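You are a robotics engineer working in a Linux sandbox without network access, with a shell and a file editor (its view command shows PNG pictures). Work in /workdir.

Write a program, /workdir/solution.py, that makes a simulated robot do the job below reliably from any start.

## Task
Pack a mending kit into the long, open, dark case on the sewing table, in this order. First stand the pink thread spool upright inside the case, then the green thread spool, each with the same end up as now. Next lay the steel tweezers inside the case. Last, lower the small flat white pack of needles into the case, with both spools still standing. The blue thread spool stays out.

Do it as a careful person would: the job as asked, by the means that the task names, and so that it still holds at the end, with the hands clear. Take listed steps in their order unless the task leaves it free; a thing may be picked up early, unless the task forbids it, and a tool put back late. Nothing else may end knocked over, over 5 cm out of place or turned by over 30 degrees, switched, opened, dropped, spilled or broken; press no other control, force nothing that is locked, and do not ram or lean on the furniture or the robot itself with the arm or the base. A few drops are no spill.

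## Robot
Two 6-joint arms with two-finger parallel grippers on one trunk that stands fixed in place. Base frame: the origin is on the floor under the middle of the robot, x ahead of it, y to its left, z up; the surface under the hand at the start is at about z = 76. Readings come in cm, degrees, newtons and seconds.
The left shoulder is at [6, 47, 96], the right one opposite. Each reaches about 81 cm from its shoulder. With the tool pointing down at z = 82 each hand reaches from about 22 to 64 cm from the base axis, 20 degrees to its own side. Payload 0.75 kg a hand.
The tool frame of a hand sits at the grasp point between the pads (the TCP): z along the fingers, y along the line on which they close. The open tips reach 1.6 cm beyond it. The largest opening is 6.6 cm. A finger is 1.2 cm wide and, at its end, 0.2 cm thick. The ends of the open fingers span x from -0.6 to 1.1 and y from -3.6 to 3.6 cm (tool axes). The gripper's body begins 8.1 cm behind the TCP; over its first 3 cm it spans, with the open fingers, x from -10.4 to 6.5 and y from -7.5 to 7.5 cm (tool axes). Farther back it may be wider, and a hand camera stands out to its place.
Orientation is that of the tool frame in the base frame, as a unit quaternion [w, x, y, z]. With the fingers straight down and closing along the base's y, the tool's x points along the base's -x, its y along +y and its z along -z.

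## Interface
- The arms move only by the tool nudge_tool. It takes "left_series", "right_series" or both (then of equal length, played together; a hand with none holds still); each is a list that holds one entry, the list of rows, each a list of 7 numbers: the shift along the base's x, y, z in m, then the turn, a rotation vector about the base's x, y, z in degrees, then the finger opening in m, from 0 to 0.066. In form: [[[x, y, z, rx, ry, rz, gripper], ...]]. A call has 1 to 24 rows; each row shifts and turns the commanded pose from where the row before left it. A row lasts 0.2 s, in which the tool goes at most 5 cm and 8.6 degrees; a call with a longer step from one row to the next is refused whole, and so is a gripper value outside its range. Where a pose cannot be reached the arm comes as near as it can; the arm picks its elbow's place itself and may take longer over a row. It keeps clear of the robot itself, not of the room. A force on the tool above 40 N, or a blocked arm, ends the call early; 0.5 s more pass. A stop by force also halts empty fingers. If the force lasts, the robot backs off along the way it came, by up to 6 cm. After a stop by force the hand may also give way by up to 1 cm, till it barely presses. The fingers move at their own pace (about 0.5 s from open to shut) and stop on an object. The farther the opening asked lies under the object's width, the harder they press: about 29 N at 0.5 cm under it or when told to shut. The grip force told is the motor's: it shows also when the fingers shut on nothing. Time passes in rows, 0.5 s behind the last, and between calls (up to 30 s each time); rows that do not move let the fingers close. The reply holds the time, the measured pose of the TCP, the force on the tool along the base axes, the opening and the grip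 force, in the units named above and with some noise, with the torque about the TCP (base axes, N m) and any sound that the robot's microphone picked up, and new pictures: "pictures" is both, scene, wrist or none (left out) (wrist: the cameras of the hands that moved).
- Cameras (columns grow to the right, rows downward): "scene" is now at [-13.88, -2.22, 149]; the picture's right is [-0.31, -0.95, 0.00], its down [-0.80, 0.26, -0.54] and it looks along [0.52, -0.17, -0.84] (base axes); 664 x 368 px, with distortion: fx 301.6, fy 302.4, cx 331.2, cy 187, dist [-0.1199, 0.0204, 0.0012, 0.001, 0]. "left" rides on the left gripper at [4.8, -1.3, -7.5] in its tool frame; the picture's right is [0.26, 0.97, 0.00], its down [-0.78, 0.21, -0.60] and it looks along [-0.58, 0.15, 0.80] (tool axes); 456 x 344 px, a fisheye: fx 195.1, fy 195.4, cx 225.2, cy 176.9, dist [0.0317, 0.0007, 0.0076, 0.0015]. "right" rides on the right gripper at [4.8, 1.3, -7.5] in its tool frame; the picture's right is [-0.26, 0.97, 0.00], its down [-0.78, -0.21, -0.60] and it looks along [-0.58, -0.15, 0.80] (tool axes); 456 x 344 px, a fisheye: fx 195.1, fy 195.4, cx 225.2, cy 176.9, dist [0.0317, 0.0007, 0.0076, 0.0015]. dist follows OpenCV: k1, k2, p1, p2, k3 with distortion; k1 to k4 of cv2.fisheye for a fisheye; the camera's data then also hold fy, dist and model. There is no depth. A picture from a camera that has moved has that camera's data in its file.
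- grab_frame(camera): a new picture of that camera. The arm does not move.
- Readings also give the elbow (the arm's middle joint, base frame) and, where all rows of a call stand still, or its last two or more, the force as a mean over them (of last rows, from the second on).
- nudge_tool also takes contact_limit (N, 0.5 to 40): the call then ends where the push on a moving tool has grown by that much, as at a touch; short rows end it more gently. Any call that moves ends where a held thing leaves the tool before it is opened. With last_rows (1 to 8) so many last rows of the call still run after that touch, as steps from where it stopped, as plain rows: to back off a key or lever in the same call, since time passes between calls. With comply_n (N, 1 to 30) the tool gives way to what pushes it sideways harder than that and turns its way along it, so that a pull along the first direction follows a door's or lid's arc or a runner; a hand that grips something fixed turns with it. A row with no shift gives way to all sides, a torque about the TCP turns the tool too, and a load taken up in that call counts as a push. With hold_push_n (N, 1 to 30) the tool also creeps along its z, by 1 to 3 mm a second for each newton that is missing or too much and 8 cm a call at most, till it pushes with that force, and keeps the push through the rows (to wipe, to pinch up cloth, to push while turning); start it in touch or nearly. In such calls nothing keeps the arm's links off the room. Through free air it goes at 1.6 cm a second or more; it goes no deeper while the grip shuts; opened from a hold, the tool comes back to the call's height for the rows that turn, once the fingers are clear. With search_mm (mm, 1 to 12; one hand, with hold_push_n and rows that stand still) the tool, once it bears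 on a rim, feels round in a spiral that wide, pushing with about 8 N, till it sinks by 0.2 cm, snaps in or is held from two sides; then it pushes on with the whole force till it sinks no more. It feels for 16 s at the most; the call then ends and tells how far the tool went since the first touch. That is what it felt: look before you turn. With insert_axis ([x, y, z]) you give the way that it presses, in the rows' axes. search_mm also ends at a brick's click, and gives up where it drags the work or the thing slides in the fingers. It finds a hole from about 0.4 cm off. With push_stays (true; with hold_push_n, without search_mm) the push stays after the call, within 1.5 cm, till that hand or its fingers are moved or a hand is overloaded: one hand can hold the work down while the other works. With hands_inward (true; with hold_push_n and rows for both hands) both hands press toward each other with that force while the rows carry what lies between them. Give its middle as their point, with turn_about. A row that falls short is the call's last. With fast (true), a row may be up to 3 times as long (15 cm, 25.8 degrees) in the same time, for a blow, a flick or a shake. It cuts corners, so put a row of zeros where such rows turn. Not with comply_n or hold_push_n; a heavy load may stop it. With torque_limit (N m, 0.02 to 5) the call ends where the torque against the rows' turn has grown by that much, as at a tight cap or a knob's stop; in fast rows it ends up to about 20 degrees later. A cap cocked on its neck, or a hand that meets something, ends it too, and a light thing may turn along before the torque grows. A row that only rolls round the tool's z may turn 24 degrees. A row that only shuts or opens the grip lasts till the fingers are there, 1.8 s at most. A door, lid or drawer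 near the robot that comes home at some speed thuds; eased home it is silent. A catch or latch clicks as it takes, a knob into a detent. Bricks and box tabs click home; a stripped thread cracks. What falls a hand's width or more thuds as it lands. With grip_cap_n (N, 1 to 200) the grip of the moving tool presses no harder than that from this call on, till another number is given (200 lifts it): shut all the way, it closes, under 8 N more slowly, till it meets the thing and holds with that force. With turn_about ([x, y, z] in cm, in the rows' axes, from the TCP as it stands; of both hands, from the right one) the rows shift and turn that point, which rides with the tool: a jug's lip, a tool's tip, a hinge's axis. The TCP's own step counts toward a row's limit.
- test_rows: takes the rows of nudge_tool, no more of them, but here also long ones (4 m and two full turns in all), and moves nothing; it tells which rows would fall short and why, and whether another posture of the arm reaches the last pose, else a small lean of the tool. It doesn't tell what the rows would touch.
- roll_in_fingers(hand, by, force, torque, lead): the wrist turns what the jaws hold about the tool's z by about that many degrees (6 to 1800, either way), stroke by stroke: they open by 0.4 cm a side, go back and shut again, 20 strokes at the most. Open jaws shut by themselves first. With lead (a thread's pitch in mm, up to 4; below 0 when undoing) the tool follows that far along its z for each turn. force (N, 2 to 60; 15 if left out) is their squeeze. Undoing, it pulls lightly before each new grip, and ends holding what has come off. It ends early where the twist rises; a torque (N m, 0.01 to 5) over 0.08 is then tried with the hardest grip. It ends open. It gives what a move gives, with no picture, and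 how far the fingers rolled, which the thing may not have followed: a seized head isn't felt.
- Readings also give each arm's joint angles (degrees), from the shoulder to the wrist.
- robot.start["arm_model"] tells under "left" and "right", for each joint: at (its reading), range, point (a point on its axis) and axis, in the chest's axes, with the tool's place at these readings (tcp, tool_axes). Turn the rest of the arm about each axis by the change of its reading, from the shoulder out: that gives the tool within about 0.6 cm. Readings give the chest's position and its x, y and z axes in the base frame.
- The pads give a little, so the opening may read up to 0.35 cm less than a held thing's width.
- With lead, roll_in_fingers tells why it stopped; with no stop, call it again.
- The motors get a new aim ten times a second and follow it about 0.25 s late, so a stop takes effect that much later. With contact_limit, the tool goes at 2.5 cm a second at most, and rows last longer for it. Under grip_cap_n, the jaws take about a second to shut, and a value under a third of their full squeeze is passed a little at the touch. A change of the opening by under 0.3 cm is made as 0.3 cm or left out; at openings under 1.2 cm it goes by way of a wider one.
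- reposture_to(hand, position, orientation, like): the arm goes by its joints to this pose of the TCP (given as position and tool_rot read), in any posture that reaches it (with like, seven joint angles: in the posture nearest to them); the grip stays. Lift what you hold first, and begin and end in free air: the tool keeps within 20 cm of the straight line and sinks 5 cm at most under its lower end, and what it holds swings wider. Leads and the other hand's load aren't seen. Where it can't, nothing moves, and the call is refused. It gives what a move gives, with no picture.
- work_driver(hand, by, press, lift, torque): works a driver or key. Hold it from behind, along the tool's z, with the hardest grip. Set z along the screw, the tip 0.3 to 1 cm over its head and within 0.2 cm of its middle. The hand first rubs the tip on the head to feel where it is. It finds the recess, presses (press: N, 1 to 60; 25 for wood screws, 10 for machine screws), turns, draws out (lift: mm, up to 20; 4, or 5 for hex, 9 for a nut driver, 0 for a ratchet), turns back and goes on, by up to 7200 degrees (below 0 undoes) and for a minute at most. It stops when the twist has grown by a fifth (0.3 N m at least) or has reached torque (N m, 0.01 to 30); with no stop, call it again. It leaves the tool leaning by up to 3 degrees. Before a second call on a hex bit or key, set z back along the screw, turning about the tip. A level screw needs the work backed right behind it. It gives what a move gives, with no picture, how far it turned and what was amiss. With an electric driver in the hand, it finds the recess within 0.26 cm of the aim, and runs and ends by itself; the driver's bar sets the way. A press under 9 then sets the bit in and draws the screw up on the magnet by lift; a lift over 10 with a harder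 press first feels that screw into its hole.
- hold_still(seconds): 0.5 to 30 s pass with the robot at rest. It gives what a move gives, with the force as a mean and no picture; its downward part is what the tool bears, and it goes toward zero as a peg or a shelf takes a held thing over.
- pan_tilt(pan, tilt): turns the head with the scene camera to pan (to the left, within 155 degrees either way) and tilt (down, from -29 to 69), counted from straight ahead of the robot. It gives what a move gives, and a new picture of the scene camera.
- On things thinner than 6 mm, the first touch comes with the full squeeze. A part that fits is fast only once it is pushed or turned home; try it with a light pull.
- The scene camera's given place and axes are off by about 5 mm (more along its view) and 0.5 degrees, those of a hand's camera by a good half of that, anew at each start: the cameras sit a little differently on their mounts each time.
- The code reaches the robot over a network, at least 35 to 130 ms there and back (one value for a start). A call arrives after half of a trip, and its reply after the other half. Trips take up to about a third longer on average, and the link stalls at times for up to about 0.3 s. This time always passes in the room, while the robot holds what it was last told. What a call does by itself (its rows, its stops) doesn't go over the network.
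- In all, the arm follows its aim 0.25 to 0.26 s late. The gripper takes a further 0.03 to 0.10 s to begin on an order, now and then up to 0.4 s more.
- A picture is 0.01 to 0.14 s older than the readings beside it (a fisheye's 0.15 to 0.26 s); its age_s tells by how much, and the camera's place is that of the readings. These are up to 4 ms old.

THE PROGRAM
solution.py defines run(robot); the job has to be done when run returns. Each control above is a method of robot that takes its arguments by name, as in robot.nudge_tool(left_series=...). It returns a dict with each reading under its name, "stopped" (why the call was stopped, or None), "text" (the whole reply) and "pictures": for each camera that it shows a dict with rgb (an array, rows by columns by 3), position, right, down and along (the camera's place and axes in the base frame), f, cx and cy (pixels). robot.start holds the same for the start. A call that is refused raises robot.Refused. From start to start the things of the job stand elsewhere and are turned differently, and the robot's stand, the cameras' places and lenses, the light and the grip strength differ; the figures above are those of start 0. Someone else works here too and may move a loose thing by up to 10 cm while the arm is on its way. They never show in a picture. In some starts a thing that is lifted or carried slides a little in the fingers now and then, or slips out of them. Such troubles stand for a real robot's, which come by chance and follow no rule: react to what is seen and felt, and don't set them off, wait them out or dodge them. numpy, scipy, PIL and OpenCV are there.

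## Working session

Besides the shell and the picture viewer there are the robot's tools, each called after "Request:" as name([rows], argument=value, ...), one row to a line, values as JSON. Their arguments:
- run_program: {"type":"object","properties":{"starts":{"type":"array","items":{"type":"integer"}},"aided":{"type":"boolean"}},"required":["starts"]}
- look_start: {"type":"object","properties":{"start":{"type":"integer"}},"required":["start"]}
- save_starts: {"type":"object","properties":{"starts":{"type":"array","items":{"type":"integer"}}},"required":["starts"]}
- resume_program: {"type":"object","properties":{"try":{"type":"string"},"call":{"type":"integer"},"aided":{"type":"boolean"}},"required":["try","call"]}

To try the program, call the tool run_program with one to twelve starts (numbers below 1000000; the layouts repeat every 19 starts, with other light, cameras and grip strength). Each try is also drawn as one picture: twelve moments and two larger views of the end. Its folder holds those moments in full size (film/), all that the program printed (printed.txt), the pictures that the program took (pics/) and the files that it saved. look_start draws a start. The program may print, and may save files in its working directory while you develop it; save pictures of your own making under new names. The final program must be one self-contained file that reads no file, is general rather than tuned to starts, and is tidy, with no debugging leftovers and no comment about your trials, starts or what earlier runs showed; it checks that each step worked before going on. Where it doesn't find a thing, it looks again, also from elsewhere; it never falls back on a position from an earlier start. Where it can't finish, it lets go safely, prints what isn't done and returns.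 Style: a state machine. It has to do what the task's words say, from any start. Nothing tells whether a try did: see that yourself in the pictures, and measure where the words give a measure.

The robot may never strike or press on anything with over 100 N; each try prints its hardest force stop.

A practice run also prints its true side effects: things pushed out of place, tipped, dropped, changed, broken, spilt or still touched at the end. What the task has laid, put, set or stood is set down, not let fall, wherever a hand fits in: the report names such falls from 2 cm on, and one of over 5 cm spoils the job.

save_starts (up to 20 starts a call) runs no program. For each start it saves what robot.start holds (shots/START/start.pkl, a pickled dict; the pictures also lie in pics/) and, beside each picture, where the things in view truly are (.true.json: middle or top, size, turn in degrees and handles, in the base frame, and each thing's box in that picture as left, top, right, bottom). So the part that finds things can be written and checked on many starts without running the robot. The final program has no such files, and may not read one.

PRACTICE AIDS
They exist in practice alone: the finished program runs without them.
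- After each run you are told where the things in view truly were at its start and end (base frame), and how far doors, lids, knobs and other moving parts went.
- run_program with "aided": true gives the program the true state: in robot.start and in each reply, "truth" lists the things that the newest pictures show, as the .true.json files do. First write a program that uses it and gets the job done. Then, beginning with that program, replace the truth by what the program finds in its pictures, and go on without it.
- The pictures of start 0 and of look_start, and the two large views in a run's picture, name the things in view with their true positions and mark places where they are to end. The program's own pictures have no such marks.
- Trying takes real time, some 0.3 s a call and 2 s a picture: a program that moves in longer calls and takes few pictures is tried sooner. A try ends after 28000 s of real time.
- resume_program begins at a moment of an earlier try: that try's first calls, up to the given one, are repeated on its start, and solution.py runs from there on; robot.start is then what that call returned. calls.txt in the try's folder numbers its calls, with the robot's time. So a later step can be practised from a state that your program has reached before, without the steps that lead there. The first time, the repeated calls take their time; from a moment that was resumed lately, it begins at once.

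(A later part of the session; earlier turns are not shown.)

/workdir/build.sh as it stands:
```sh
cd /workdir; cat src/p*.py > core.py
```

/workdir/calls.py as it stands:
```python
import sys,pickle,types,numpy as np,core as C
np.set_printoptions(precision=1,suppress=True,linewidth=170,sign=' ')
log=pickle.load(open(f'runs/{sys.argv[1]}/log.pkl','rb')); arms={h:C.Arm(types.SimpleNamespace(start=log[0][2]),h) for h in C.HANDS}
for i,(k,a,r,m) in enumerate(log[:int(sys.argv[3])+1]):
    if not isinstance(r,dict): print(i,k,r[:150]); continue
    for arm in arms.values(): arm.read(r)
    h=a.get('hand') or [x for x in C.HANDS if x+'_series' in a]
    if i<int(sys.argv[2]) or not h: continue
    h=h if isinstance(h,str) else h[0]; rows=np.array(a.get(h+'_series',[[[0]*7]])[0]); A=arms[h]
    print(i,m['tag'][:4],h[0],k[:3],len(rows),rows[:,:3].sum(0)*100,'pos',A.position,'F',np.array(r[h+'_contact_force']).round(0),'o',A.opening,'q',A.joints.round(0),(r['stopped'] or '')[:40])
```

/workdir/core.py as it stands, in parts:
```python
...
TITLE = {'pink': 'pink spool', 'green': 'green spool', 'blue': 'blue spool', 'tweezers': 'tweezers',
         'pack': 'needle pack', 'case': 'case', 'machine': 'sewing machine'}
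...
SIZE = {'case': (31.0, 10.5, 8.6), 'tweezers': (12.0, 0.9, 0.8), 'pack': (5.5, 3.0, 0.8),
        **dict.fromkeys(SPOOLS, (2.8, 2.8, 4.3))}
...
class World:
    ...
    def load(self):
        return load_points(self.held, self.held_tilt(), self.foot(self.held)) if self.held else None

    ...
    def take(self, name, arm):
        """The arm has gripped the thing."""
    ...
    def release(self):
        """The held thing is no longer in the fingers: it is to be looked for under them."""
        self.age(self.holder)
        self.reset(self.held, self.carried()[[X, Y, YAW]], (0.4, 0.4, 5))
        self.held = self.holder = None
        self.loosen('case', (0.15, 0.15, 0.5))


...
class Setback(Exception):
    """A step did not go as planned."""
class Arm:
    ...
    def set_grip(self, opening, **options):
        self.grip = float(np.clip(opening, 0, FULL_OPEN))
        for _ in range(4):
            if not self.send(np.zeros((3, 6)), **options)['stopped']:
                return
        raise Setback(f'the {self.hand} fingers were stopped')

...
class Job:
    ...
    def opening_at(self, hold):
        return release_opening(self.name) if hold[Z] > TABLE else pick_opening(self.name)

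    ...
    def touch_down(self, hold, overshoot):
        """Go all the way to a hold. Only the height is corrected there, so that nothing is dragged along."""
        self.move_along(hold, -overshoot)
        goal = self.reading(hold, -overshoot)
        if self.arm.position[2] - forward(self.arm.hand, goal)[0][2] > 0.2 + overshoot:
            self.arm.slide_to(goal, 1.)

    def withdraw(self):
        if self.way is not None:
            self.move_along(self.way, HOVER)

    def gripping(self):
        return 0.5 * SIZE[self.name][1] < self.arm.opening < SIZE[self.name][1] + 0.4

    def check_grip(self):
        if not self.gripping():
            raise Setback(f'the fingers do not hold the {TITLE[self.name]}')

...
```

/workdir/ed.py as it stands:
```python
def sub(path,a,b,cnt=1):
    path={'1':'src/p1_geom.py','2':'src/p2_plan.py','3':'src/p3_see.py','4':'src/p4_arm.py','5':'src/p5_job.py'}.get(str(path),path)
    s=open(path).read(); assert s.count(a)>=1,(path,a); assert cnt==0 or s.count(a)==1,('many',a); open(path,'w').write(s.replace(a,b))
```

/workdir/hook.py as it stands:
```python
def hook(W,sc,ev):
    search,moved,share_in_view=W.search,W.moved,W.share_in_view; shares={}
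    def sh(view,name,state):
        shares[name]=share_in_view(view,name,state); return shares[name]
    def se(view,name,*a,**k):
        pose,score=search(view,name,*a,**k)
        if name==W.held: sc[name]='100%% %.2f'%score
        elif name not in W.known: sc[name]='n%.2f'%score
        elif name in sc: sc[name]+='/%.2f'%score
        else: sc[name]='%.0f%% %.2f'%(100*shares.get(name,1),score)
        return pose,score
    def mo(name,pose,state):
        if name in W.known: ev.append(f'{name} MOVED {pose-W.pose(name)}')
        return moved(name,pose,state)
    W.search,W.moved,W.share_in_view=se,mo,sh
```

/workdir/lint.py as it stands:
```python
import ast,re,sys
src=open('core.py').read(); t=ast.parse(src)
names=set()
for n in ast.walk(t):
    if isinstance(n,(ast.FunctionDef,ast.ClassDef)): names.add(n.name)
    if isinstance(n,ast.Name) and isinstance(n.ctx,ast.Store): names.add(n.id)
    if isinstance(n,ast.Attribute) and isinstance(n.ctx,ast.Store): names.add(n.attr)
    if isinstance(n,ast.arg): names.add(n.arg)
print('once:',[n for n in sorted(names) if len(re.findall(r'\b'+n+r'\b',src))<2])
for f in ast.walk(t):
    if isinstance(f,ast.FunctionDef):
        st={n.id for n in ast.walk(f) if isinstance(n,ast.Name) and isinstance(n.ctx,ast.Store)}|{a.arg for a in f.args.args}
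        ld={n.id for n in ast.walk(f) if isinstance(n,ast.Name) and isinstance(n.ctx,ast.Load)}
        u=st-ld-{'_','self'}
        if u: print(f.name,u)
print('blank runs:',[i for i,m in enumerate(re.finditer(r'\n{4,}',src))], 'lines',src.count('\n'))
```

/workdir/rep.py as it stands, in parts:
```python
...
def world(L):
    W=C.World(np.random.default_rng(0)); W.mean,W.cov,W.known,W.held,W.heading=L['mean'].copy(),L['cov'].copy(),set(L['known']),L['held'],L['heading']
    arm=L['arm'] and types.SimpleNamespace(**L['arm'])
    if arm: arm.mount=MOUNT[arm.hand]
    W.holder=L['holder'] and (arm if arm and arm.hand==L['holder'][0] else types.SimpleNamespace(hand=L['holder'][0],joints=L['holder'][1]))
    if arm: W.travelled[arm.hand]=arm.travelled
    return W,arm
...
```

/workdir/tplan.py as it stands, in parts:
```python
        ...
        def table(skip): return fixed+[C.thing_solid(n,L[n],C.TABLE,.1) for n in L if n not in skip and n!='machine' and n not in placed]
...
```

View /workdir/v/a.png

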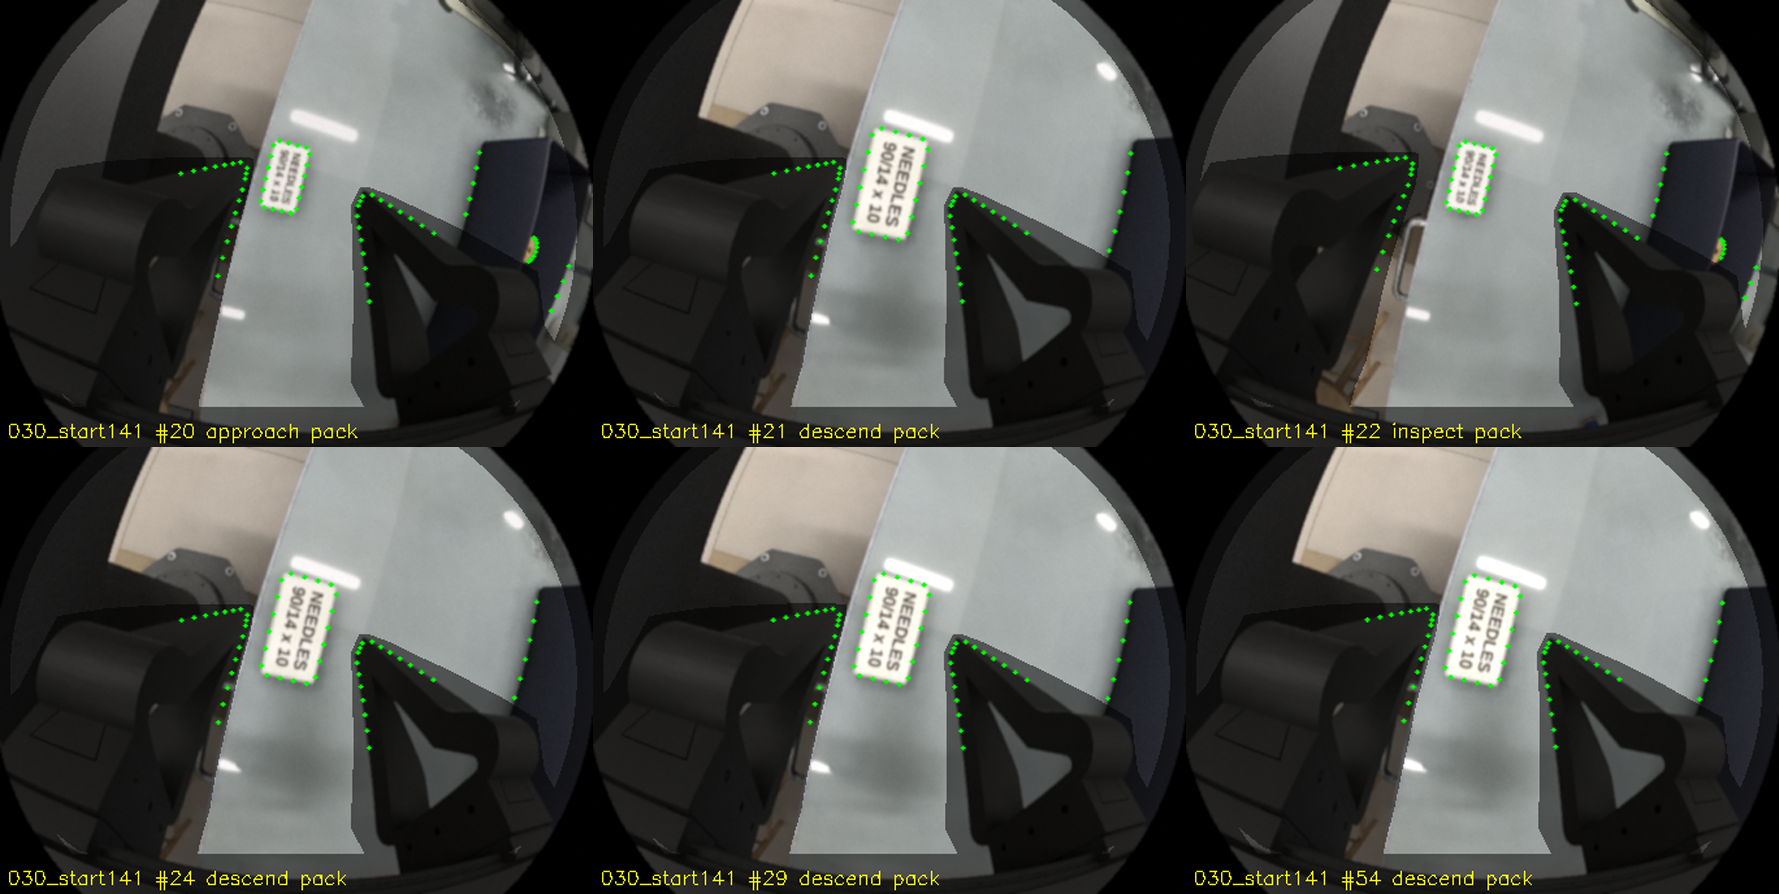

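```bash
cd /workdir
cat > gs.py <<'EOF'
# grasps: vertical force, opening, height error at closing
import glob,sys,pickle,types,numpy as np,core as C
rows=[]
for d in sorted(sum([glob.glob(f'runs/{n}_start*/log.pkl') for n in sys.argv[1:]],[])):
    log=pickle.load(open(d,'rb'))
    for i,(k,a,r,m) in enumerate(log):
        if isinstance(r,dict) and 'grip_cap_n' in a and m.get('name') in ('pack','tweezers'):
            h=[x for x in C.HANDS if x+'_series' in a][0]
            t=[t for t in r.get('truth') or [] if ('needles' if m['name']=='pack' else 'tweez') in t['name']]
            rows.append((r[h+'_contact_force'][2],d[5:-8],i,m['name'],h[0],r[h+'_opening'],log[i-1][2][h+'_contact_force'][2],r[h+'_position'][2],r[h+'_finger_force']))
rows.sort(reverse=True)
print(len(rows),np.percentile([r[0] for r in rows],[5,25,50,75,95]))
for r in rows[:28]: print(*r)
print('...')
for r in rows[-6:]: print(*r)
EOF
python gs.py 013 014 016 017 025 026 027 028 029 030
```

```text
115 [ 2.67  5.05  6.6   9.45 14.17]
18.2 014_start25 70 tweezers l 0.81 18.8 77.72 22.6
17.1 017_start67 99 pack r 2.91 13.4 77.69 19.7
16.0 014_start35 108 pack r 2.91 11.1 77.43 20.4
15.8 030_start141 111 pack l 4.64 14.0 77.18 19.0
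15.4 016_start43 69 tweezers l 0.8 15.7 77.84 22.7
14.8 030_start141 148 pack l 4.67 16.5 77.15 19.4
13.9 030_start141 242 pack l 4.58 12.4 77.15 18.8
13.8 017_start61 70 tweezers l 0.8 9.5 77.41 23.7
13.7 030_start141 167 pack l 4.74 11.4 77.17 20.1
13.7 025_start126 93 pack r 2.92 10.7 77.61 21.0
13.6 030_start141 223 pack l 4.58 13.9 77.18 17.7
13.4 030_start141 186 pack l 4.7 12.0 77.16 18.0
13.3 013_start20 91 pack r 2.9 11.8 77.62 18.4
12.9 030_start141 130 pack l 4.58 11.4 77.17 17.7
12.5 017_start60 106 pack r 2.92 13.6 77.58 19.4
12.5 014_start36 98 pack r 2.91 10.1 77.62 19.9
12.4 013_start31 76 tweezers l 0.81 15.6 77.77 24.7
11.4 030_start141 205 pack l 4.42 9.9 77.18 16.8
11.2 030_start143 93 pack r 2.89 10.7 77.69 19.1
11.2 025_start125 119 pack r 2.92 8.2 77.55 19.2
10.4 030_start141 97 pack l 4.64 10.8 77.16 19.5
10.2 030_start142 95 tweezers r 0.81 9.8 77.8 23.1
10.2 014_start34 104 pack r 2.91 8.4 77.66 19.8
10.1 030_start142 120 pack r 2.91 7.5 77.71 22.9
10.1 026_start120 87 tweezers l 0.81 16.7 78.19 24.9
9.8 029_start116 115 pack l 2.89 6.6 77.55 19.2
9.8 014_start26 94 pack r 2.9 5.0 77.52 22.7
9.8 014_start25 98 pack r 2.91 4.8 77.7 19.6
...
1.9 025_start124 99 pack r 4.1 17.7 77.73 3.2
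0.7 016_start47 150 pack r 2.91 2.3 77.75 19.2
0.5 013_start21 146 pack l 2.92 -5.4 77.88 20.8
0.2 025_start124 100 pack r 2.91 1.9 77.74 19.8
-0.6 016_start56 99 pack r 2.92 3.3 77.57 18.7
-1.6 014_start23 86 tweezers l 0.81 -7.3 77.87 24.1
```

```bash
cd /workdir && python - <<'EOF'
import glob,pickle,numpy as np,core as C
rows=[]
for d in sorted(sum([glob.glob(f'runs/{n}_start*/log.pkl') for n in '013 014 016 017 025 026 027 028 029 030'.split()],[])):
    log=pickle.load(open(d,'rb')); last={}
    for i,(k,a,r,m) in enumerate(log):
        if not isinstance(r,dict) or k!='nudge_tool': continue
        h=[x for x in C.HANDS if x+'_series' in a][0]; g=a[h+'_series'][0][0][6]*100
        if m['tag']=='set_down' and g>0 and last.get(h)==0: rows.append((round(r[h+'_opening']-g,2),d[5:-8],i,m['name'],r[h+'_opening'],log[i+1][2][h+'_opening'],r['stopped']))
        last[h]=g
rows.sort(); print(len(rows)); [print(*r) for r in rows[:10]]
EOF
```

```text
213
-0.15 030_start138 80 tweezers 2.65 2.81 None
-0.06 013_start40 121 green 3.94 3.94 None
-0.05 013_start37 60 pink 3.95 3.95 None
-0.05 014_start26 55 green 3.95 3.95 None
-0.04 013_start21 84 green 3.96 3.96 None
-0.04 013_start28 110 green 3.96 3.96 None
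-0.04 014_start25 55 green 3.96 3.96 None
-0.04 016_start43 26 pink 3.96 3.96 None
-0.04 016_start47 53 pink 3.96 3.96 None
-0.04 017_start60 91 tweezers 1.66 1.7 None
```

```bash
cd /workdir && python - <<'EOF'
from ed import sub
sub(5,'''SQUEEZE = 22 ''','''RETRY_COST = 3.         # of a grip like one that has failed
SQUEEZE = 22 ''')
sub(5,'''        self.packed = []
        self.doubted''','''        self.packed = []
        self.tried = []                 # the grips tried since a thing was last packed
        self.deeper = {}                # how much deeper than planned each hand is to grasp, going by those tries
        self.doubted''')
sub(5,'''            raise Setback(f'no way to grip the {TITLE[self.name]}')
        costs =''','''            raise Setback(f'no way to grip the {TITLE[self.name]}')
        for (hand, tilt), (cost, hold) in own.items():
            failures = sum(other == hand and abs(angle - tilt) < 12 for other, angle in self.tried[1:])
            own[hand, tilt] = cost + RETRY_COST * failures, hold
        costs =''')
sub(5,'''        self.pick = own[grip][1]
''','''        self.pick = own[grip][1]
        self.tried.append(grip)
''')
sub(5,'''        self.touch_down(self.pick, 0)
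        self.arm.set_grip(0, grip_cap_n=SQUEEZE)
        self.check_grip()
        self.world.take(self.name, self.arm)
        self.withdraw()
        self.check_grip()
''','''        self.touch_down(self.pick, self.deeper.get(self.arm.hand, 0))
        self.arm.set_grip(0, grip_cap_n=SQUEEZE)
        self.check_grasp()
        self.world.take(self.name, self.arm)
        self.withdraw()
        self.check_grasp()
''')
sub(5,'''        self.arm.set_grip(self.opening_at(self.place))
        self.world.release()
''','''        self.arm.set_grip(self.opening_at(self.place))
        if self.gripping():
            self.arm.set_grip(0)
            raise Setback(f'the fingers do not let go of the {TITLE[self.name]}')
        self.world.release()
''')
sub(5,'''            self.setbacks = 0
        self.doubted |=''','''            self.setbacks, self.tried, self.deeper = 0, [], {}
        self.doubted |=''')
sub(5,"goal)[0][2] > 0.2 + overshoot:","goal)[0][2] > 0.2 + max(overshoot, 0):")
sub(5,'''    def check_case(self):
''','''    def check_grasp(self):
        """Fingers that stick open were too low and have caught on the table. Empty ones may have been too high."""
        if not self.gripping():
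            change = -0.35 if self.arm.opening > SIZE[self.name][1] else 0.2
            self.deeper[self.arm.hand] = np.clip(self.deeper.get(self.arm.hand, 0) + change, -0.9, 0.4)
        self.check_grip()

    def check_case(self):
''')
EOF
sh build.sh; python lint.py; awk 'length>120' core.py; cat devrun.py | head -70
```

```text
once: []
blank runs: [] lines 1870
import sys,pickle,time,traceback; sys.path.insert(0,'/workdir')
import numpy as np, core as C
from hook import hook
np.set_printoptions(precision=1,suppress=True,linewidth=170,sign=' ')
class Log:
    def __init__(s,robot): s.r=robot; s.start=robot.start; s.Refused=robot.Refused; s.log=[('start',{},robot.start,{})]; s.job=None; s.tag=''; s.notes=[]
    def note(s,*a): s.notes.append(f'{len(s.log)-1:3d} '+' '.join(map(str,a)))
    def __getattr__(s,k):
        def f(**a):
            meta=dict(tag=s.tag,name=s.job and s.job.name,held=s.job and s.job.world.held)
            try: r=getattr(s.r,k)(**a)
            except s.Refused as e: s.log.append((k,a,str(e),meta)); raise
            s.log.append((k,a,r,meta))
            for w in('sound','thud','click'):
                if w in r['text']: s.note('TEXT',[l for l in r['text'].split('\n') if w in l]); break
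            return r
        return f
def traced(job,robot):
    robot.job=job; W=job.world; sc={}; ev=[]
    for n in 'survey calibrate search plan approach descend grasp carry replan lower set_down inspect finish recover give_up'.split():
        def mk(n,f):
            def g():
                robot.tag=n; t=time.process_time()
                try: o=f()
                except (C.Setback,robot.Refused) as e: robot.note('SETBACK in',n,e); raise
                a=job.arm
                if n in('plan','replan') and o!=job.finish: robot.note(f'{n} {job.name} {a.hand} pick',job.pick,'place',job.place,'%.0fs'%(time.process_time()-t))
                if n=='grasp': robot.note('opening',a.opening)
                if n=='lower': robot.note('place',job.place)
                return o
            return g
        setattr(job,n,mk(n,getattr(job,n)))
    hook(W,sc,ev); look=W.look; robot.looks=[]
    def lk(pic,arm=None,wanted=()):
        sc.clear(); ev.clear(); t=time.process_time(); wanted=set(wanted); seen=look(pic,arm,wanted)
        i=max(k for k,l in enumerate(robot.log) if isinstance(l[2],dict) and any(p is pic for p in l[2].get('pictures',{}).values()))
        robot.looks.append(dict(i=i,n=len(robot.notes),tag=robot.tag,name=job.name,hand=arm and arm.hand,wanted=wanted,seen=seen,sc=dict(sc),ev=list(ev)+['MISSED %s'%W.missed]*bool(W.missed&{'case',job.name}),t=time.process_time()-t,
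            mean=W.mean.copy(),cov=W.cov.copy(),known=set(W.known),held=W.held,heading=W.heading,holder=W.holder and (W.holder.hand,W.holder.joints.copy()),
            arm=arm and dict(hand=arm.hand,joints=arm.joints.copy(),opening=arm.opening,position=arm.position.copy(),axes=arm.axes.copy(),travelled=arm.travelled)))
        return seen
    W.look=lk; watch=W.watch
    def wa(pic,arms):
        before=W.pose('case'); ok=watch(pic,arms)
        if not ok: robot.note('WATCH case',before,'->',W.pose('case'))
        return ok
    W.watch=wa
def run(robot):
    robot=Log(robot)
    try:
        job=C.Job(robot); traced(job,robot); job.run()
    finally:
        pickle.dump(robot.log,open('log.pkl','wb')); pickle.dump((robot.notes,robot.looks),open('looks.pkl','wb'))
```

Request:
run_program(starts=[141], aided=true)

```text
start 141: the program ran to its end; ended at 307 s after 125 calls; force stops 0; side effects: none; picture: runs/031_start141/film.png
truly, at the start (base frame, cm): thread spool middle [36.5, 13.0, 78.1], turned -161.0 degrees; thread spool middle [30.4, -10.8, 78.1], turned 107.0 degrees; tweezers middle [38.6, 25.4, 76.4], turned -79.0 degrees; black case of eyelet boxes middle [54.2, 1.3, 80.3], turned -86.0 degrees; sealed pack of machine needles middle [28.9, 5.3, 76.4], turned -177.0 degrees; handwheel middle [48.0, 27.3, 93.5], turned to 0.0 degrees (shut 0.0, open 360.0); lamp key middle [50.6, 34.8, 102.5], slid to -0.0 (shut 0.0, open 0.3); tack key middle [50.6, 38.6, 102.5], slid to -0.0 (shut 0.0, open 0.3); reverse lever middle [40.1, 39.7, 89.2], turned to -0.0 degrees (shut 0.0, open 22.0); seam key middle [50.6, 42.5, 102.5], slid to -0.0 (shut 0.0, open 0.3); thread spool middle [55.9, -23.0, 78.1], turned -90.0 degrees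; winder latch middle [48.3, 48.8, 100.3], turned to 0.0 degrees (shut 0.0, open 48.0); table drawer middle [43.6, -6.0, 66.3], slid to 0.0 (shut 0.0, open 25.0); stitch length dial middle [40.9, 48.8, 89.2], turned to 90.0 degrees (shut 0.0, open 180.0); winder spindle middle [50.0, 52.5, 99.6], turned to 0.0 degrees (shut 0.0, open 360.0); main switch middle [64.5, 22.0, 82.6], turned to 180.0 degrees (shut 0.0, open 180.0)
truly, at the end (base frame, cm): thread spool middle [56.0, 7.1, 78.5], turned 76.0 degrees; eyelet case top [54.3, 1.2, 76.4], turned -86.0 degrees; thread spool middle [56.0, -7.8, 78.5], turned -127.0 degrees; tweezers middle [55.0, 0.6, 76.8], turned 108.0 degrees; black case of eyelet boxes middle [54.3, 1.2, 80.3], turned -86.0 degrees; sealed pack of machine needles middle [52.2, 10.4, 76.8], turned -86.0 degrees; winder latch middle [48.3, 48.8, 100.3], turned to 0.0 degrees (shut 0.0, open 48.0); pre-tension nut middle [41.3, 67.5, 98.0], turned to 135.0 degrees (shut 0.0, open 270.0); winder spindle middle [50.0, 52.5, 99.6], turned to 0.0 degrees (shut 0.0, open 360.0); seam key middle [50.6, 42.5, 102.5], slid to -0.0 (shut 0.0, open 0.3); stitch length dial middle [40.9, 48.8, 89.2], turned to 90.0 degrees (shut 0.0, open 180.0); tack key middle [50.6, 38.6, 102.5], slid to -0.0 (shut 0.0, open 0.3); reverse lever middle [40.1, 39.7, 89.2], turned to -0.0 degrees (shut 0.0, open 22.0); lamp key middle [50.6, 34.8, 102.5], slid to -0.0 (shut 0.0, open 0.3); foot pressure screw middle [49.8, 71.3, 101.9], turned to 135.0 degrees (shut 0.0, open 270.0); handwheel middle [48.0, 27.3, 93.5], turned to 0.0 degrees (shut 0.0, open 360.0)
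truly, parts that move: handwheel turns from 0 (shut) to 360 (open) degrees: 0 at the start, 0 to 0 on the way, 0 at the end; lamp key slides from 0 (shut) to 3 (open) mm: -0 at the start, -0 to -0 on the way, -0 at the end; tack key slides from 0 (shut) to 3 (open) mm: -0 at the start, -0 to -0 on the way, -0 at the end; reverse lever turns from 0 (shut) to 22 (open) degrees: -0 at the start, -0 to -0 on the way, -0 at the end; seam key slides from 0 (shut) to 3 (open) mm: -0 at the start, -0 to -0 on the way, -0 at the end; winder latch turns from 0 (shut) to 48 (open) degrees: 0 at the start, 0 to 0 on the way, 0 at the end; table drawer slides from 0 (shut) to 250 (open) mm: 0 at the start, 0 to 0 on the way, 0 at the end; stitch length dial turns from 0 (shut) to 180 (open) degrees: 90 at the start, 90 to 90 on the way, 90 at the end
Setback: the fingers do not hold the needle pack
The kit is packed.
```

```bash
cd /workdir && python rep.py 031_start141 88 130 | cut -c1-200; python calls.py 031_start141 90 112 | cut -c1-170 | grep -v "nud 1 "
```

```text
 89 #19 appr l |pac 100% 1.00 (-0.5 0.3 1)
 91 #20 desc l |pac 100% 1.00 (-0.5 0.4 1)
 94 SETBACK in grasp the fingers do not hold the needle pack
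 99 #21 insp l |cas 17% 0.37 (-0.2 0.4 1) |pac 100% 1.00 (-0.5 0.4 1)
 99 plan pack left pick [ 28.4   5.7  76.  273.8  -5.    0.    0.    0.    0.    0. ] place [51.7 11.  76.4  1.6 -5.   7.4 -1.6  0.   0.   0. ] 2s
102 #22 appr l |pac 100% 1.00 (-0.5 0.4 1)
104 #23 desc l |pac 100% 1.00 (-0.5 0.4 1)
109 opening 2.91
111 #24 carr l |pac 100% 0.58 HELD[ 0.4  1.9 -3. ] d[-0.5  0.5  0.1] t10/13
114 #25 lowe l |pac 100% 1.00 HELD[ 0.3  1.9 -2.2] d[-0.5  0.5  0.2] t6/9
114 place [51.7 10.9 76.4  3.7 -2.2  4.9 -3.   0.   0.   0. ]
124 #26 insp l |gre 100% 0.86 (-0.5 0.8) |pin 89% 0.97 (-0.5 0.6) |pac 80% 1.00 (-0.6 0.6 0) |twe 100% 1.00 (-0.4 0.6 -0)
90 desc l nud 8 [-0.4  0.2 -9.3] pos [ 28.4   4.   81. ] F [ 3. -4.  5.] o 4.86 q [-63.  38.  -8.   1.  62.  24.] 
92 gras l nud 3 [-0.1 -0.  -1.9] pos [ 28.2   3.9  79.2] F [ 2. -3.  6.] o 4.86 q [-63.  40.  -7.   1.  60.  24.] 
93 gras l nud 3 [ 0.2  0.1 -1.7] pos [ 28.2   3.9  77.6] F [ 2. -4. 10.] o 4.86 q [-63.  41.  -7.   1.  58.  24.] 
94 gras l nud 3 [ 0.  0.  0.] pos [ 28.1   3.9  77.6] F [-1. -0. 11.] o 4.48 q [-63.  42.  -7.   1.  58.  24.] 
95 reco l nud 3 [ 0.  0.  0.] pos [ 28.    3.9  77.6] F [-3. -1. 10.] o 4.83 q [-63.  41.  -7.   1.  58.  23.] 
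96 reco l nud 5 [ 0.4 -0.6  3.5] pos [ 28.1   4.2  78.5] F [-0.  2. -8.] o 4.86 q [-63.  41.  -7.   1.  60.  24.] 
97 reco l nud 8 [-0.1  0.2  9.3] pos [ 28.3   4.   87.9] F [ 0. -1. -9.] o 4.86 q [-63.  33. -13.   1.  73.  25.] 
98 insp l nud 3 [ 0.  0.  0.] pos [ 28.3   4.   88. ] F [ 3. -6. -6.] o 6.56 q [-63.  32. -13.   1.  73.  25.] 
100 appr l nud 3 [ 0.  0.  0.] pos [ 28.4   3.9  88.3] F [  7. -14.  -4.] o 4.86 q [-63.  32. -13.   1.  72.  25.] 
101 appr l nud 2 [-0.1  0.1 -0.8] pos [ 28.4   3.9  88. ] F [  8. -14.   0.] o 4.86 q [-63.  32. -12.   1.  72.  25.] 
103 desc l nud 7 [-0.1  0.2 -8.4] pos [ 28.3   3.8  81. ] F [ 2. -4.  6.] o 4.86 q [-63.  38.  -8.   1.  61.  24.] 
105 gras l nud 3 [-0.   0.1 -1.8] pos [ 28.2   4.1  79.1] F [ 0.  1.  5.] o 4.86 q [-63.  40.  -7.   1.  59.  24.] 
106 gras l nud 3 [ 0.1 -0.3 -1.1] pos [ 28.3   4.1  77.8] F [-4.  8.  4.] o 4.86 q [-63.  41.  -7.   1.  58.  24.] 
107 gras l nud 3 [ 0.  0.  0.] pos [ 28.3   4.   77.7] F [-5. 11.  4.] o 2.91 q [-63.  42.  -7.   1.  58.  24.] 
108 gras l nud 5 [ 0.2 -0.4  3.3] pos [ 28.2   4.2  79. ] F [-0.  2. -8.] o 2.91 q [-63.  40.  -8.   1.  60.  24.] 
109 gras l nud 8 [-0.2  0.3  9.2] pos [ 28.3   4.   88.1] F [-1. -0. -9.] o 2.91 q [-63.  32. -12.   1.  73.  25.] 
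110 carr l nud 14 [24.1  6.4 -0.4] pos [ 52.2   9.9  89.5] F [-7.  6.  2.] o 2.91 q [-38.  47. -41.  -1.  74. -38.] 
112 lowe l nud 2 [ 0.   0.  -1.4] pos [ 52.3  10.1  88. ] F [-22.  16.  -3.] o 2.91 q [-38.  48. -41.  -1.  74. -38.] 
```

```bash
cd /workdir && cp core.py v031.py
```

```text
(no output)
```

Request:
run_program(starts=[144,145,146,147,148,149,150,151,152,153,155,156], aided=true)

```text
start 144: the program ran to its end; ended at 293 s after 144 calls; force stops 0; side effects: none; picture: runs/032_start144/film.png
truly, at the start (base frame, cm): thread spool middle [46.0, 16.4, 78.1], turned 130.0 degrees; thread spool middle [29.9, -24.7, 78.1], turned 56.0 degrees; tweezers middle [27.0, 15.3, 76.4], turned 133.0 degrees; black case of eyelet boxes middle [51.5, -5.9, 80.3], turned -86.0 degrees; sealed pack of machine needles middle [36.7, -15.4, 76.4], turned 16.0 degrees; handwheel middle [43.0, 22.3, 93.5], turned to 0.0 degrees (shut 0.0, open 360.0); lamp key middle [45.6, 29.8, 102.5], slid to -0.0 (shut 0.0, open 0.3); reverse lever middle [35.1, 34.7, 89.2], turned to -0.0 degrees (shut 0.0, open 22.0); main switch middle [59.5, 17.0, 82.6], turned to 180.0 degrees (shut 0.0, open 180.0); stitch length dial middle [35.9, 43.8, 89.2], turned to 90.0 degrees (shut 0.0, open 180.0); thread cone middle [71.5, 9.5, 92.9], turned -90.0 degrees; thread cone middle [71.5, -3.5, 92.9], turned -90.0 degrees; thread spool middle [55.0, -30.0, 78.1], turned -90.0 degrees; table drawer middle [38.6, -11.0, 66.3], slid to 0.0 (shut 0.0, open 25.0); switch box cord middle [64.2, -6.3, 76.7]
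truly, at the end (base frame, cm): thread spool middle [54.4, -14.8, 78.5], turned 103.0 degrees; thread spool middle [50.5, -14.5, 78.5], turned 14.0 degrees; black case of eyelet boxes middle [51.5, -5.9, 80.3], turned -86.0 degrees; sealed pack of machine needles middle [52.4, -7.4, 76.8], turned 96.0 degrees; pre-tension nut middle [36.3, 62.5, 98.0], turned to 135.0 degrees (shut 0.0, open 270.0); winder latch middle [43.3, 43.8, 100.3], turned to 0.0 degrees (shut 0.0, open 48.0); winder spindle middle [45.0, 47.5, 99.6], turned to 0.0 degrees (shut 0.0, open 360.0); seam key middle [45.6, 37.5, 102.5], slid to -0.0 (shut 0.0, open 0.3); foot pressure screw middle [44.8, 66.3, 101.9], turned to 135.0 degrees (shut 0.0, open 270.0); stitch length dial middle [35.9, 43.8, 89.2], turned to 90.0 degrees (shut 0.0, open 180.0); tack key middle [45.6, 33.6, 102.5], slid to -0.0 (shut 0.0, open 0.3); reverse lever middle [35.1, 34.7, 89.2], turned to -0.0 degrees (shut 0.0, open 22.0); lamp key middle [45.6, 29.8, 102.5], slid to -0.0 (shut 0.0, open 0.3); handwheel middle [43.0, 22.3, 93.5], turned to 0.0 degrees (shut 0.0, open 360.0)
truly, parts that move: handwheel turns from 0 (shut) to 360 (open) degrees: 0 at the start, 0 to 0 on the way, 0 at the end; lamp key slides from 0 (shut) to 3 (open) mm: -0 at the start, -0 to -0 on the way, -0 at the end; reverse lever turns from 0 (shut) to 22 (open) degrees: -0 at the start, -0 to -0 on the way, -0 at the end; main switch turns from 0 (shut) to 180 (open) degrees: 180 at the start, 180 to 180 on the way, 180 at the end; stitch length dial turns from 0 (shut) to 180 (open) degrees: 90 at the start, 90 to 90 on the way, 90 at the end; table drawer slides from 0 (shut) to 250 (open) mm: 0 at the start, 0 to 0 on the way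, 0 at the end; pre-tension nut turns from 0 (shut) to 270 (open) degrees: 135 at the start, 135 to 135 on the way, 135 at the end; foot pressure screw turns from 0 (shut) to 270 (open) degrees: 135 at the start, 135 to 135 on the way, 135 at the end
The kit is packed.

start 145: the program ran to its end; ended at 236 s after 112 calls; force stops 0; side effects: none; picture: runs/032_start145/film.png
truly, at the start (base frame, cm): thread spool middle [47.5, 25.2, 78.1], turned -104.0 degrees; eyelet case top [45.0, 6.5, 76.4], turned 173.0 degrees; thread spool middle [50.8, -8.1, 78.1], turned 78.0 degrees; tweezers middle [32.2, 21.1, 76.4], turned -23.0 degrees; black case of eyelet boxes middle [45.0, 6.5, 80.3], turned 173.0 degrees; sealed pack of machine needles middle [42.0, -12.8, 76.4], turned -78.0 degrees; handwheel middle [48.0, 27.3, 93.5], turned to 0.0 degrees (shut 0.0, open 360.0); tack key middle [50.6, 38.7, 102.5], slid to -0.0 (shut 0.0, open 0.3); reverse lever middle [40.1, 39.7, 89.2], turned to -0.0 degrees (shut 0.0, open 22.0); seam key middle [50.6, 42.5, 102.5], slid to -0.0 (shut 0.0, open 0.3); winder latch middle [48.3, 48.8, 100.3], turned to 0.0 degrees (shut 0.0, open 48.0); stitch length dial middle [40.9, 48.8, 89.2], turned to 90.0 degrees (shut 0.0, open 180.0); main switch middle [64.5, 22.0, 82.6], turned to 180.0 degrees (shut 0.0, open 180.0); winder spindle middle [50.0, 52.5, 99.6], turned to 0.0 degrees (shut 0.0, open 360.0); thread spool middle [55.4, -23.0, 78.1], turned -90.0 degrees; table drawer middle [43.6, -6.0, 66.3], slid to 0.0 (shut 0.0, open 25.0)
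truly, at the end (base frame, cm): thread spool middle [41.8, 5.1, 78.5], turned 54.0 degrees; eyelet case top [45.0, 6.5, 76.4], turned 173.0 degrees; thread spool middle [43.0, 9.6, 78.5], turned 47.0 degrees; tweezers middle [50.3, 5.7, 76.8], turned -8.0 degrees; black case of eyelet boxes middle [45.0, 6.5, 80.3], turned 173.0 degrees; sealed pack of machine needles middle [35.2, 8.5, 76.8], turned 173.0 degrees; winder latch middle [48.3, 48.8, 100.3], turned to 0.0 degrees (shut 0.0, open 48.0); winder spindle middle [50.0, 52.5, 99.6], turned to 0.0 degrees (shut 0.0, open 360.0); seam key middle [50.6, 42.5, 102.5], slid to -0.0 (shut 0.0, open 0.3); stitch length dial middle [40.9, 48.8, 89.2], turned to 90.0 degrees (shut 0.0, open 180.0); tack key middle [50.6, 38.7, 102.5], slid to -0.0 (shut 0.0, open 0.3); reverse lever middle [40.1, 39.7, 89.2], turned to -0.0 degrees (shut 0.0, open 22.0); lamp key middle [50.6, 34.8, 102.5], slid to -0.0 (shut 0.0, open 0.3); foot pressure screw middle [49.8, 71.3, 101.9], turned to 135.0 degrees (shut 0.0, open 270.0); handwheel middle [48.0, 27.3, 93.5], turned to 0.0 degrees (shut 0.0, open 360.0)
truly, parts that move: handwheel turns from 0 (shut) to 360 (open) degrees: 0 at the start, 0 to 0 on the way, 0 at the end; tack key slides from 0 (shut) to 3 (open) mm: -0 at the start, -0 to -0 on the way, -0 at the end; reverse lever turns from 0 (shut) to 22 (open) degrees: -0 at the start, -0 to -0 on the way, -0 at the end; seam key slides from 0 (shut) to 3 (open) mm: -0 at the start, -0 to -0 on the way, -0 at the end; winder latch turns from 0 (shut) to 48 (open) degrees: 0 at the start, 0 to 0 on the way, 0 at the end; stitch length dial turns from 0 (shut) to 180 (open) degrees: 90 at the start, 90 to 90 on the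 way, 90 at the end; main switch turns from 0 (shut) to 180 (open) degrees: 180 at the start, 180 to 180 on the way, 180 at the end; winder spindle turns from 0 (shut) to 360 (open) degrees: 0 at the start, 0 to 0 on the way, 0 at the end
The kit is packed.

start 146: the program ran to its end; ended at 223 s after 111 calls; force stops 0; side effects: none; picture: runs/032_start146/film.png
truly, at the start (base frame, cm): thread spool middle [42.4, 23.4, 78.1], turned -143.0 degrees; eyelet case top [47.0, 4.1, 76.4], turned 91.0 degrees; thread spool middle [34.5, -18.0, 78.1], turned -82.0 degrees; tweezers middle [34.1, 22.7, 76.4], turned -58.0 degrees; black case of eyelet boxes middle [47.0, 4.1, 80.3], turned 91.0 degrees; sealed pack of machine needles middle [32.8, 7.1, 76.4], turned -177.0 degrees; lamp key middle [45.6, 34.8, 102.5], slid to -0.0 (shut 0.0, open 0.3); handwheel middle [43.0, 27.3, 93.5], turned to 0.0 degrees (shut 0.0, open 360.0); tack key middle [45.6, 38.7, 102.5], slid to -0.0 (shut 0.0, open 0.3); seam key middle [45.6, 42.5, 102.5], slid to -0.0 (shut 0.0, open 0.3); reverse lever middle [35.1, 39.7, 89.2], turned to -0.0 degrees (shut 0.0, open 22.0); winder latch middle [43.3, 48.8, 100.3], turned to 0.0 degrees (shut 0.0, open 48.0); stitch length dial middle [35.9, 48.8, 89.2], turned to 90.0 degrees (shut 0.0, open 180.0); winder spindle middle [45.0, 52.5, 99.6], turned to 0.0 degrees (shut 0.0, open 360.0); main switch middle [59.5, 22.0, 82.6], turned to 180.0 degrees (shut 0.0, open 180.0); thread spool middle [50.3, -23.0, 78.1], turned -90.0 degrees
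truly, at the end (base frame, cm): thread spool middle [49.4, 14.5, 78.5], turned 107.0 degrees; eyelet case top [47.1, 4.1, 76.4], turned 90.0 degrees; thread spool middle [47.5, -4.8, 78.5], turned -138.0 degrees; tweezers middle [47.0, 10.3, 76.8], turned -85.0 degrees; black case of eyelet boxes middle [47.1, 4.1, 80.3], turned 90.0 degrees; sealed pack of machine needles middle [46.3, -0.1, 76.8], turned -83.0 degrees; winder latch middle [43.3, 48.8, 100.3], turned to 0.0 degrees (shut 0.0, open 48.0); winder spindle middle [45.0, 52.5, 99.6], turned to 0.0 degrees (shut 0.0, open 360.0); seam key middle [45.6, 42.5, 102.5], slid to -0.0 (shut 0.0, open 0.3); pre-tension nut middle [36.3, 67.5, 98.0], turned to 135.0 degrees (shut 0.0, open 270.0); tack key middle [45.6, 38.7, 102.5], slid to -0.0 (shut 0.0, open 0.3); stitch length dial middle [35.9, 48.8, 89.2], turned to 90.0 degrees (shut 0.0, open 180.0); lamp key middle [45.6, 34.8, 102.5], slid to -0.0 (shut 0.0, open 0.3); reverse lever middle [35.1, 39.7, 89.2], turned to -0.0 degrees (shut 0.0, open 22.0); tension nut middle [37.0, 67.6, 87.7], turned to 135.0 degrees (shut 0.0, open 270.0); handwheel middle [43.0, 27.3, 93.5], turned to 0.1 degrees (shut 0.0, open 360.0)
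truly, parts that move: lamp key slides from 0 (shut) to 3 (open) mm: -0 at the start, -0 to -0 on the way, -0 at the end; handwheel turns from 0 (shut) to 360 (open) degrees: 0 at the start, 0 to 0.1 on the way, 0.1 at the end; tack key slides from 0 (shut) to 3 (open) mm: -0 at the start, -0 to -0 on the way, -0 at the end; seam key slides from 0 (shut) to 3 (open) mm: -0 at the start, -0 to -0 on the way, -0 at the end; reverse lever turns from 0 (shut) to 22 (open) degrees: -0 at the start, -0 to -0 on the way, -0 at the end; winder latch turns from 0 (shut) to 48 (open) degrees: 0 at the start, 0 to 0 on the way, 0 at the end; stitch length dial turns from 0 (shut) to 180 (open) degrees: 90 at the start, 90 to 90 on the way, 90 at the end; winder spindle turns from 0 (shut) to 360 (open) degrees: 0 at the start, 0 to 0 on the way, 0 at the end
The kit is packed.

start 147: the program ran to its end; ended at 233 s after 108 calls; force stops 0; side effects: none; picture: runs/032_start147/film.png
truly, at the start (base frame, cm): thread spool middle [41.4, 9.1, 78.1], turned 61.0 degrees; thread spool middle [38.9, -15.4, 78.1], turned -8.0 degrees; tweezers middle [34.6, 12.6, 76.4], turned -99.0 degrees; black case of eyelet boxes middle [55.5, -10.1, 80.3], turned -79.0 degrees; sealed pack of machine needles middle [31.4, -6.3, 76.4], turned -160.0 degrees; handwheel middle [48.0, 17.3, 93.5], turned to 0.0 degrees (shut 0.0, open 360.0); lamp key middle [50.6, 24.8, 102.5], slid to -0.0 (shut 0.0, open 0.3); tack key middle [50.6, 28.7, 102.5], slid to -0.0 (shut 0.0, open 0.3); reverse lever middle [40.1, 29.7, 89.2], turned to -0.0 degrees (shut 0.0, open 22.0); seam key middle [50.6, 32.5, 102.5], slid to -0.0 (shut 0.0, open 0.3); winder latch middle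 [48.3, 38.8, 100.3], turned to 0.0 degrees (shut 0.0, open 48.0); thread spool middle [53.1, -33.0, 78.1], turned -90.0 degrees; stitch length dial middle [40.9, 38.8, 89.2], turned to 90.0 degrees (shut 0.0, open 180.0); table drawer middle [43.6, -16.0, 66.3], slid to 0.0 (shut 0.0, open 25.0); winder spindle middle [50.0, 42.5, 99.6], turned to 0.0 degrees (shut 0.0, open 360.0)
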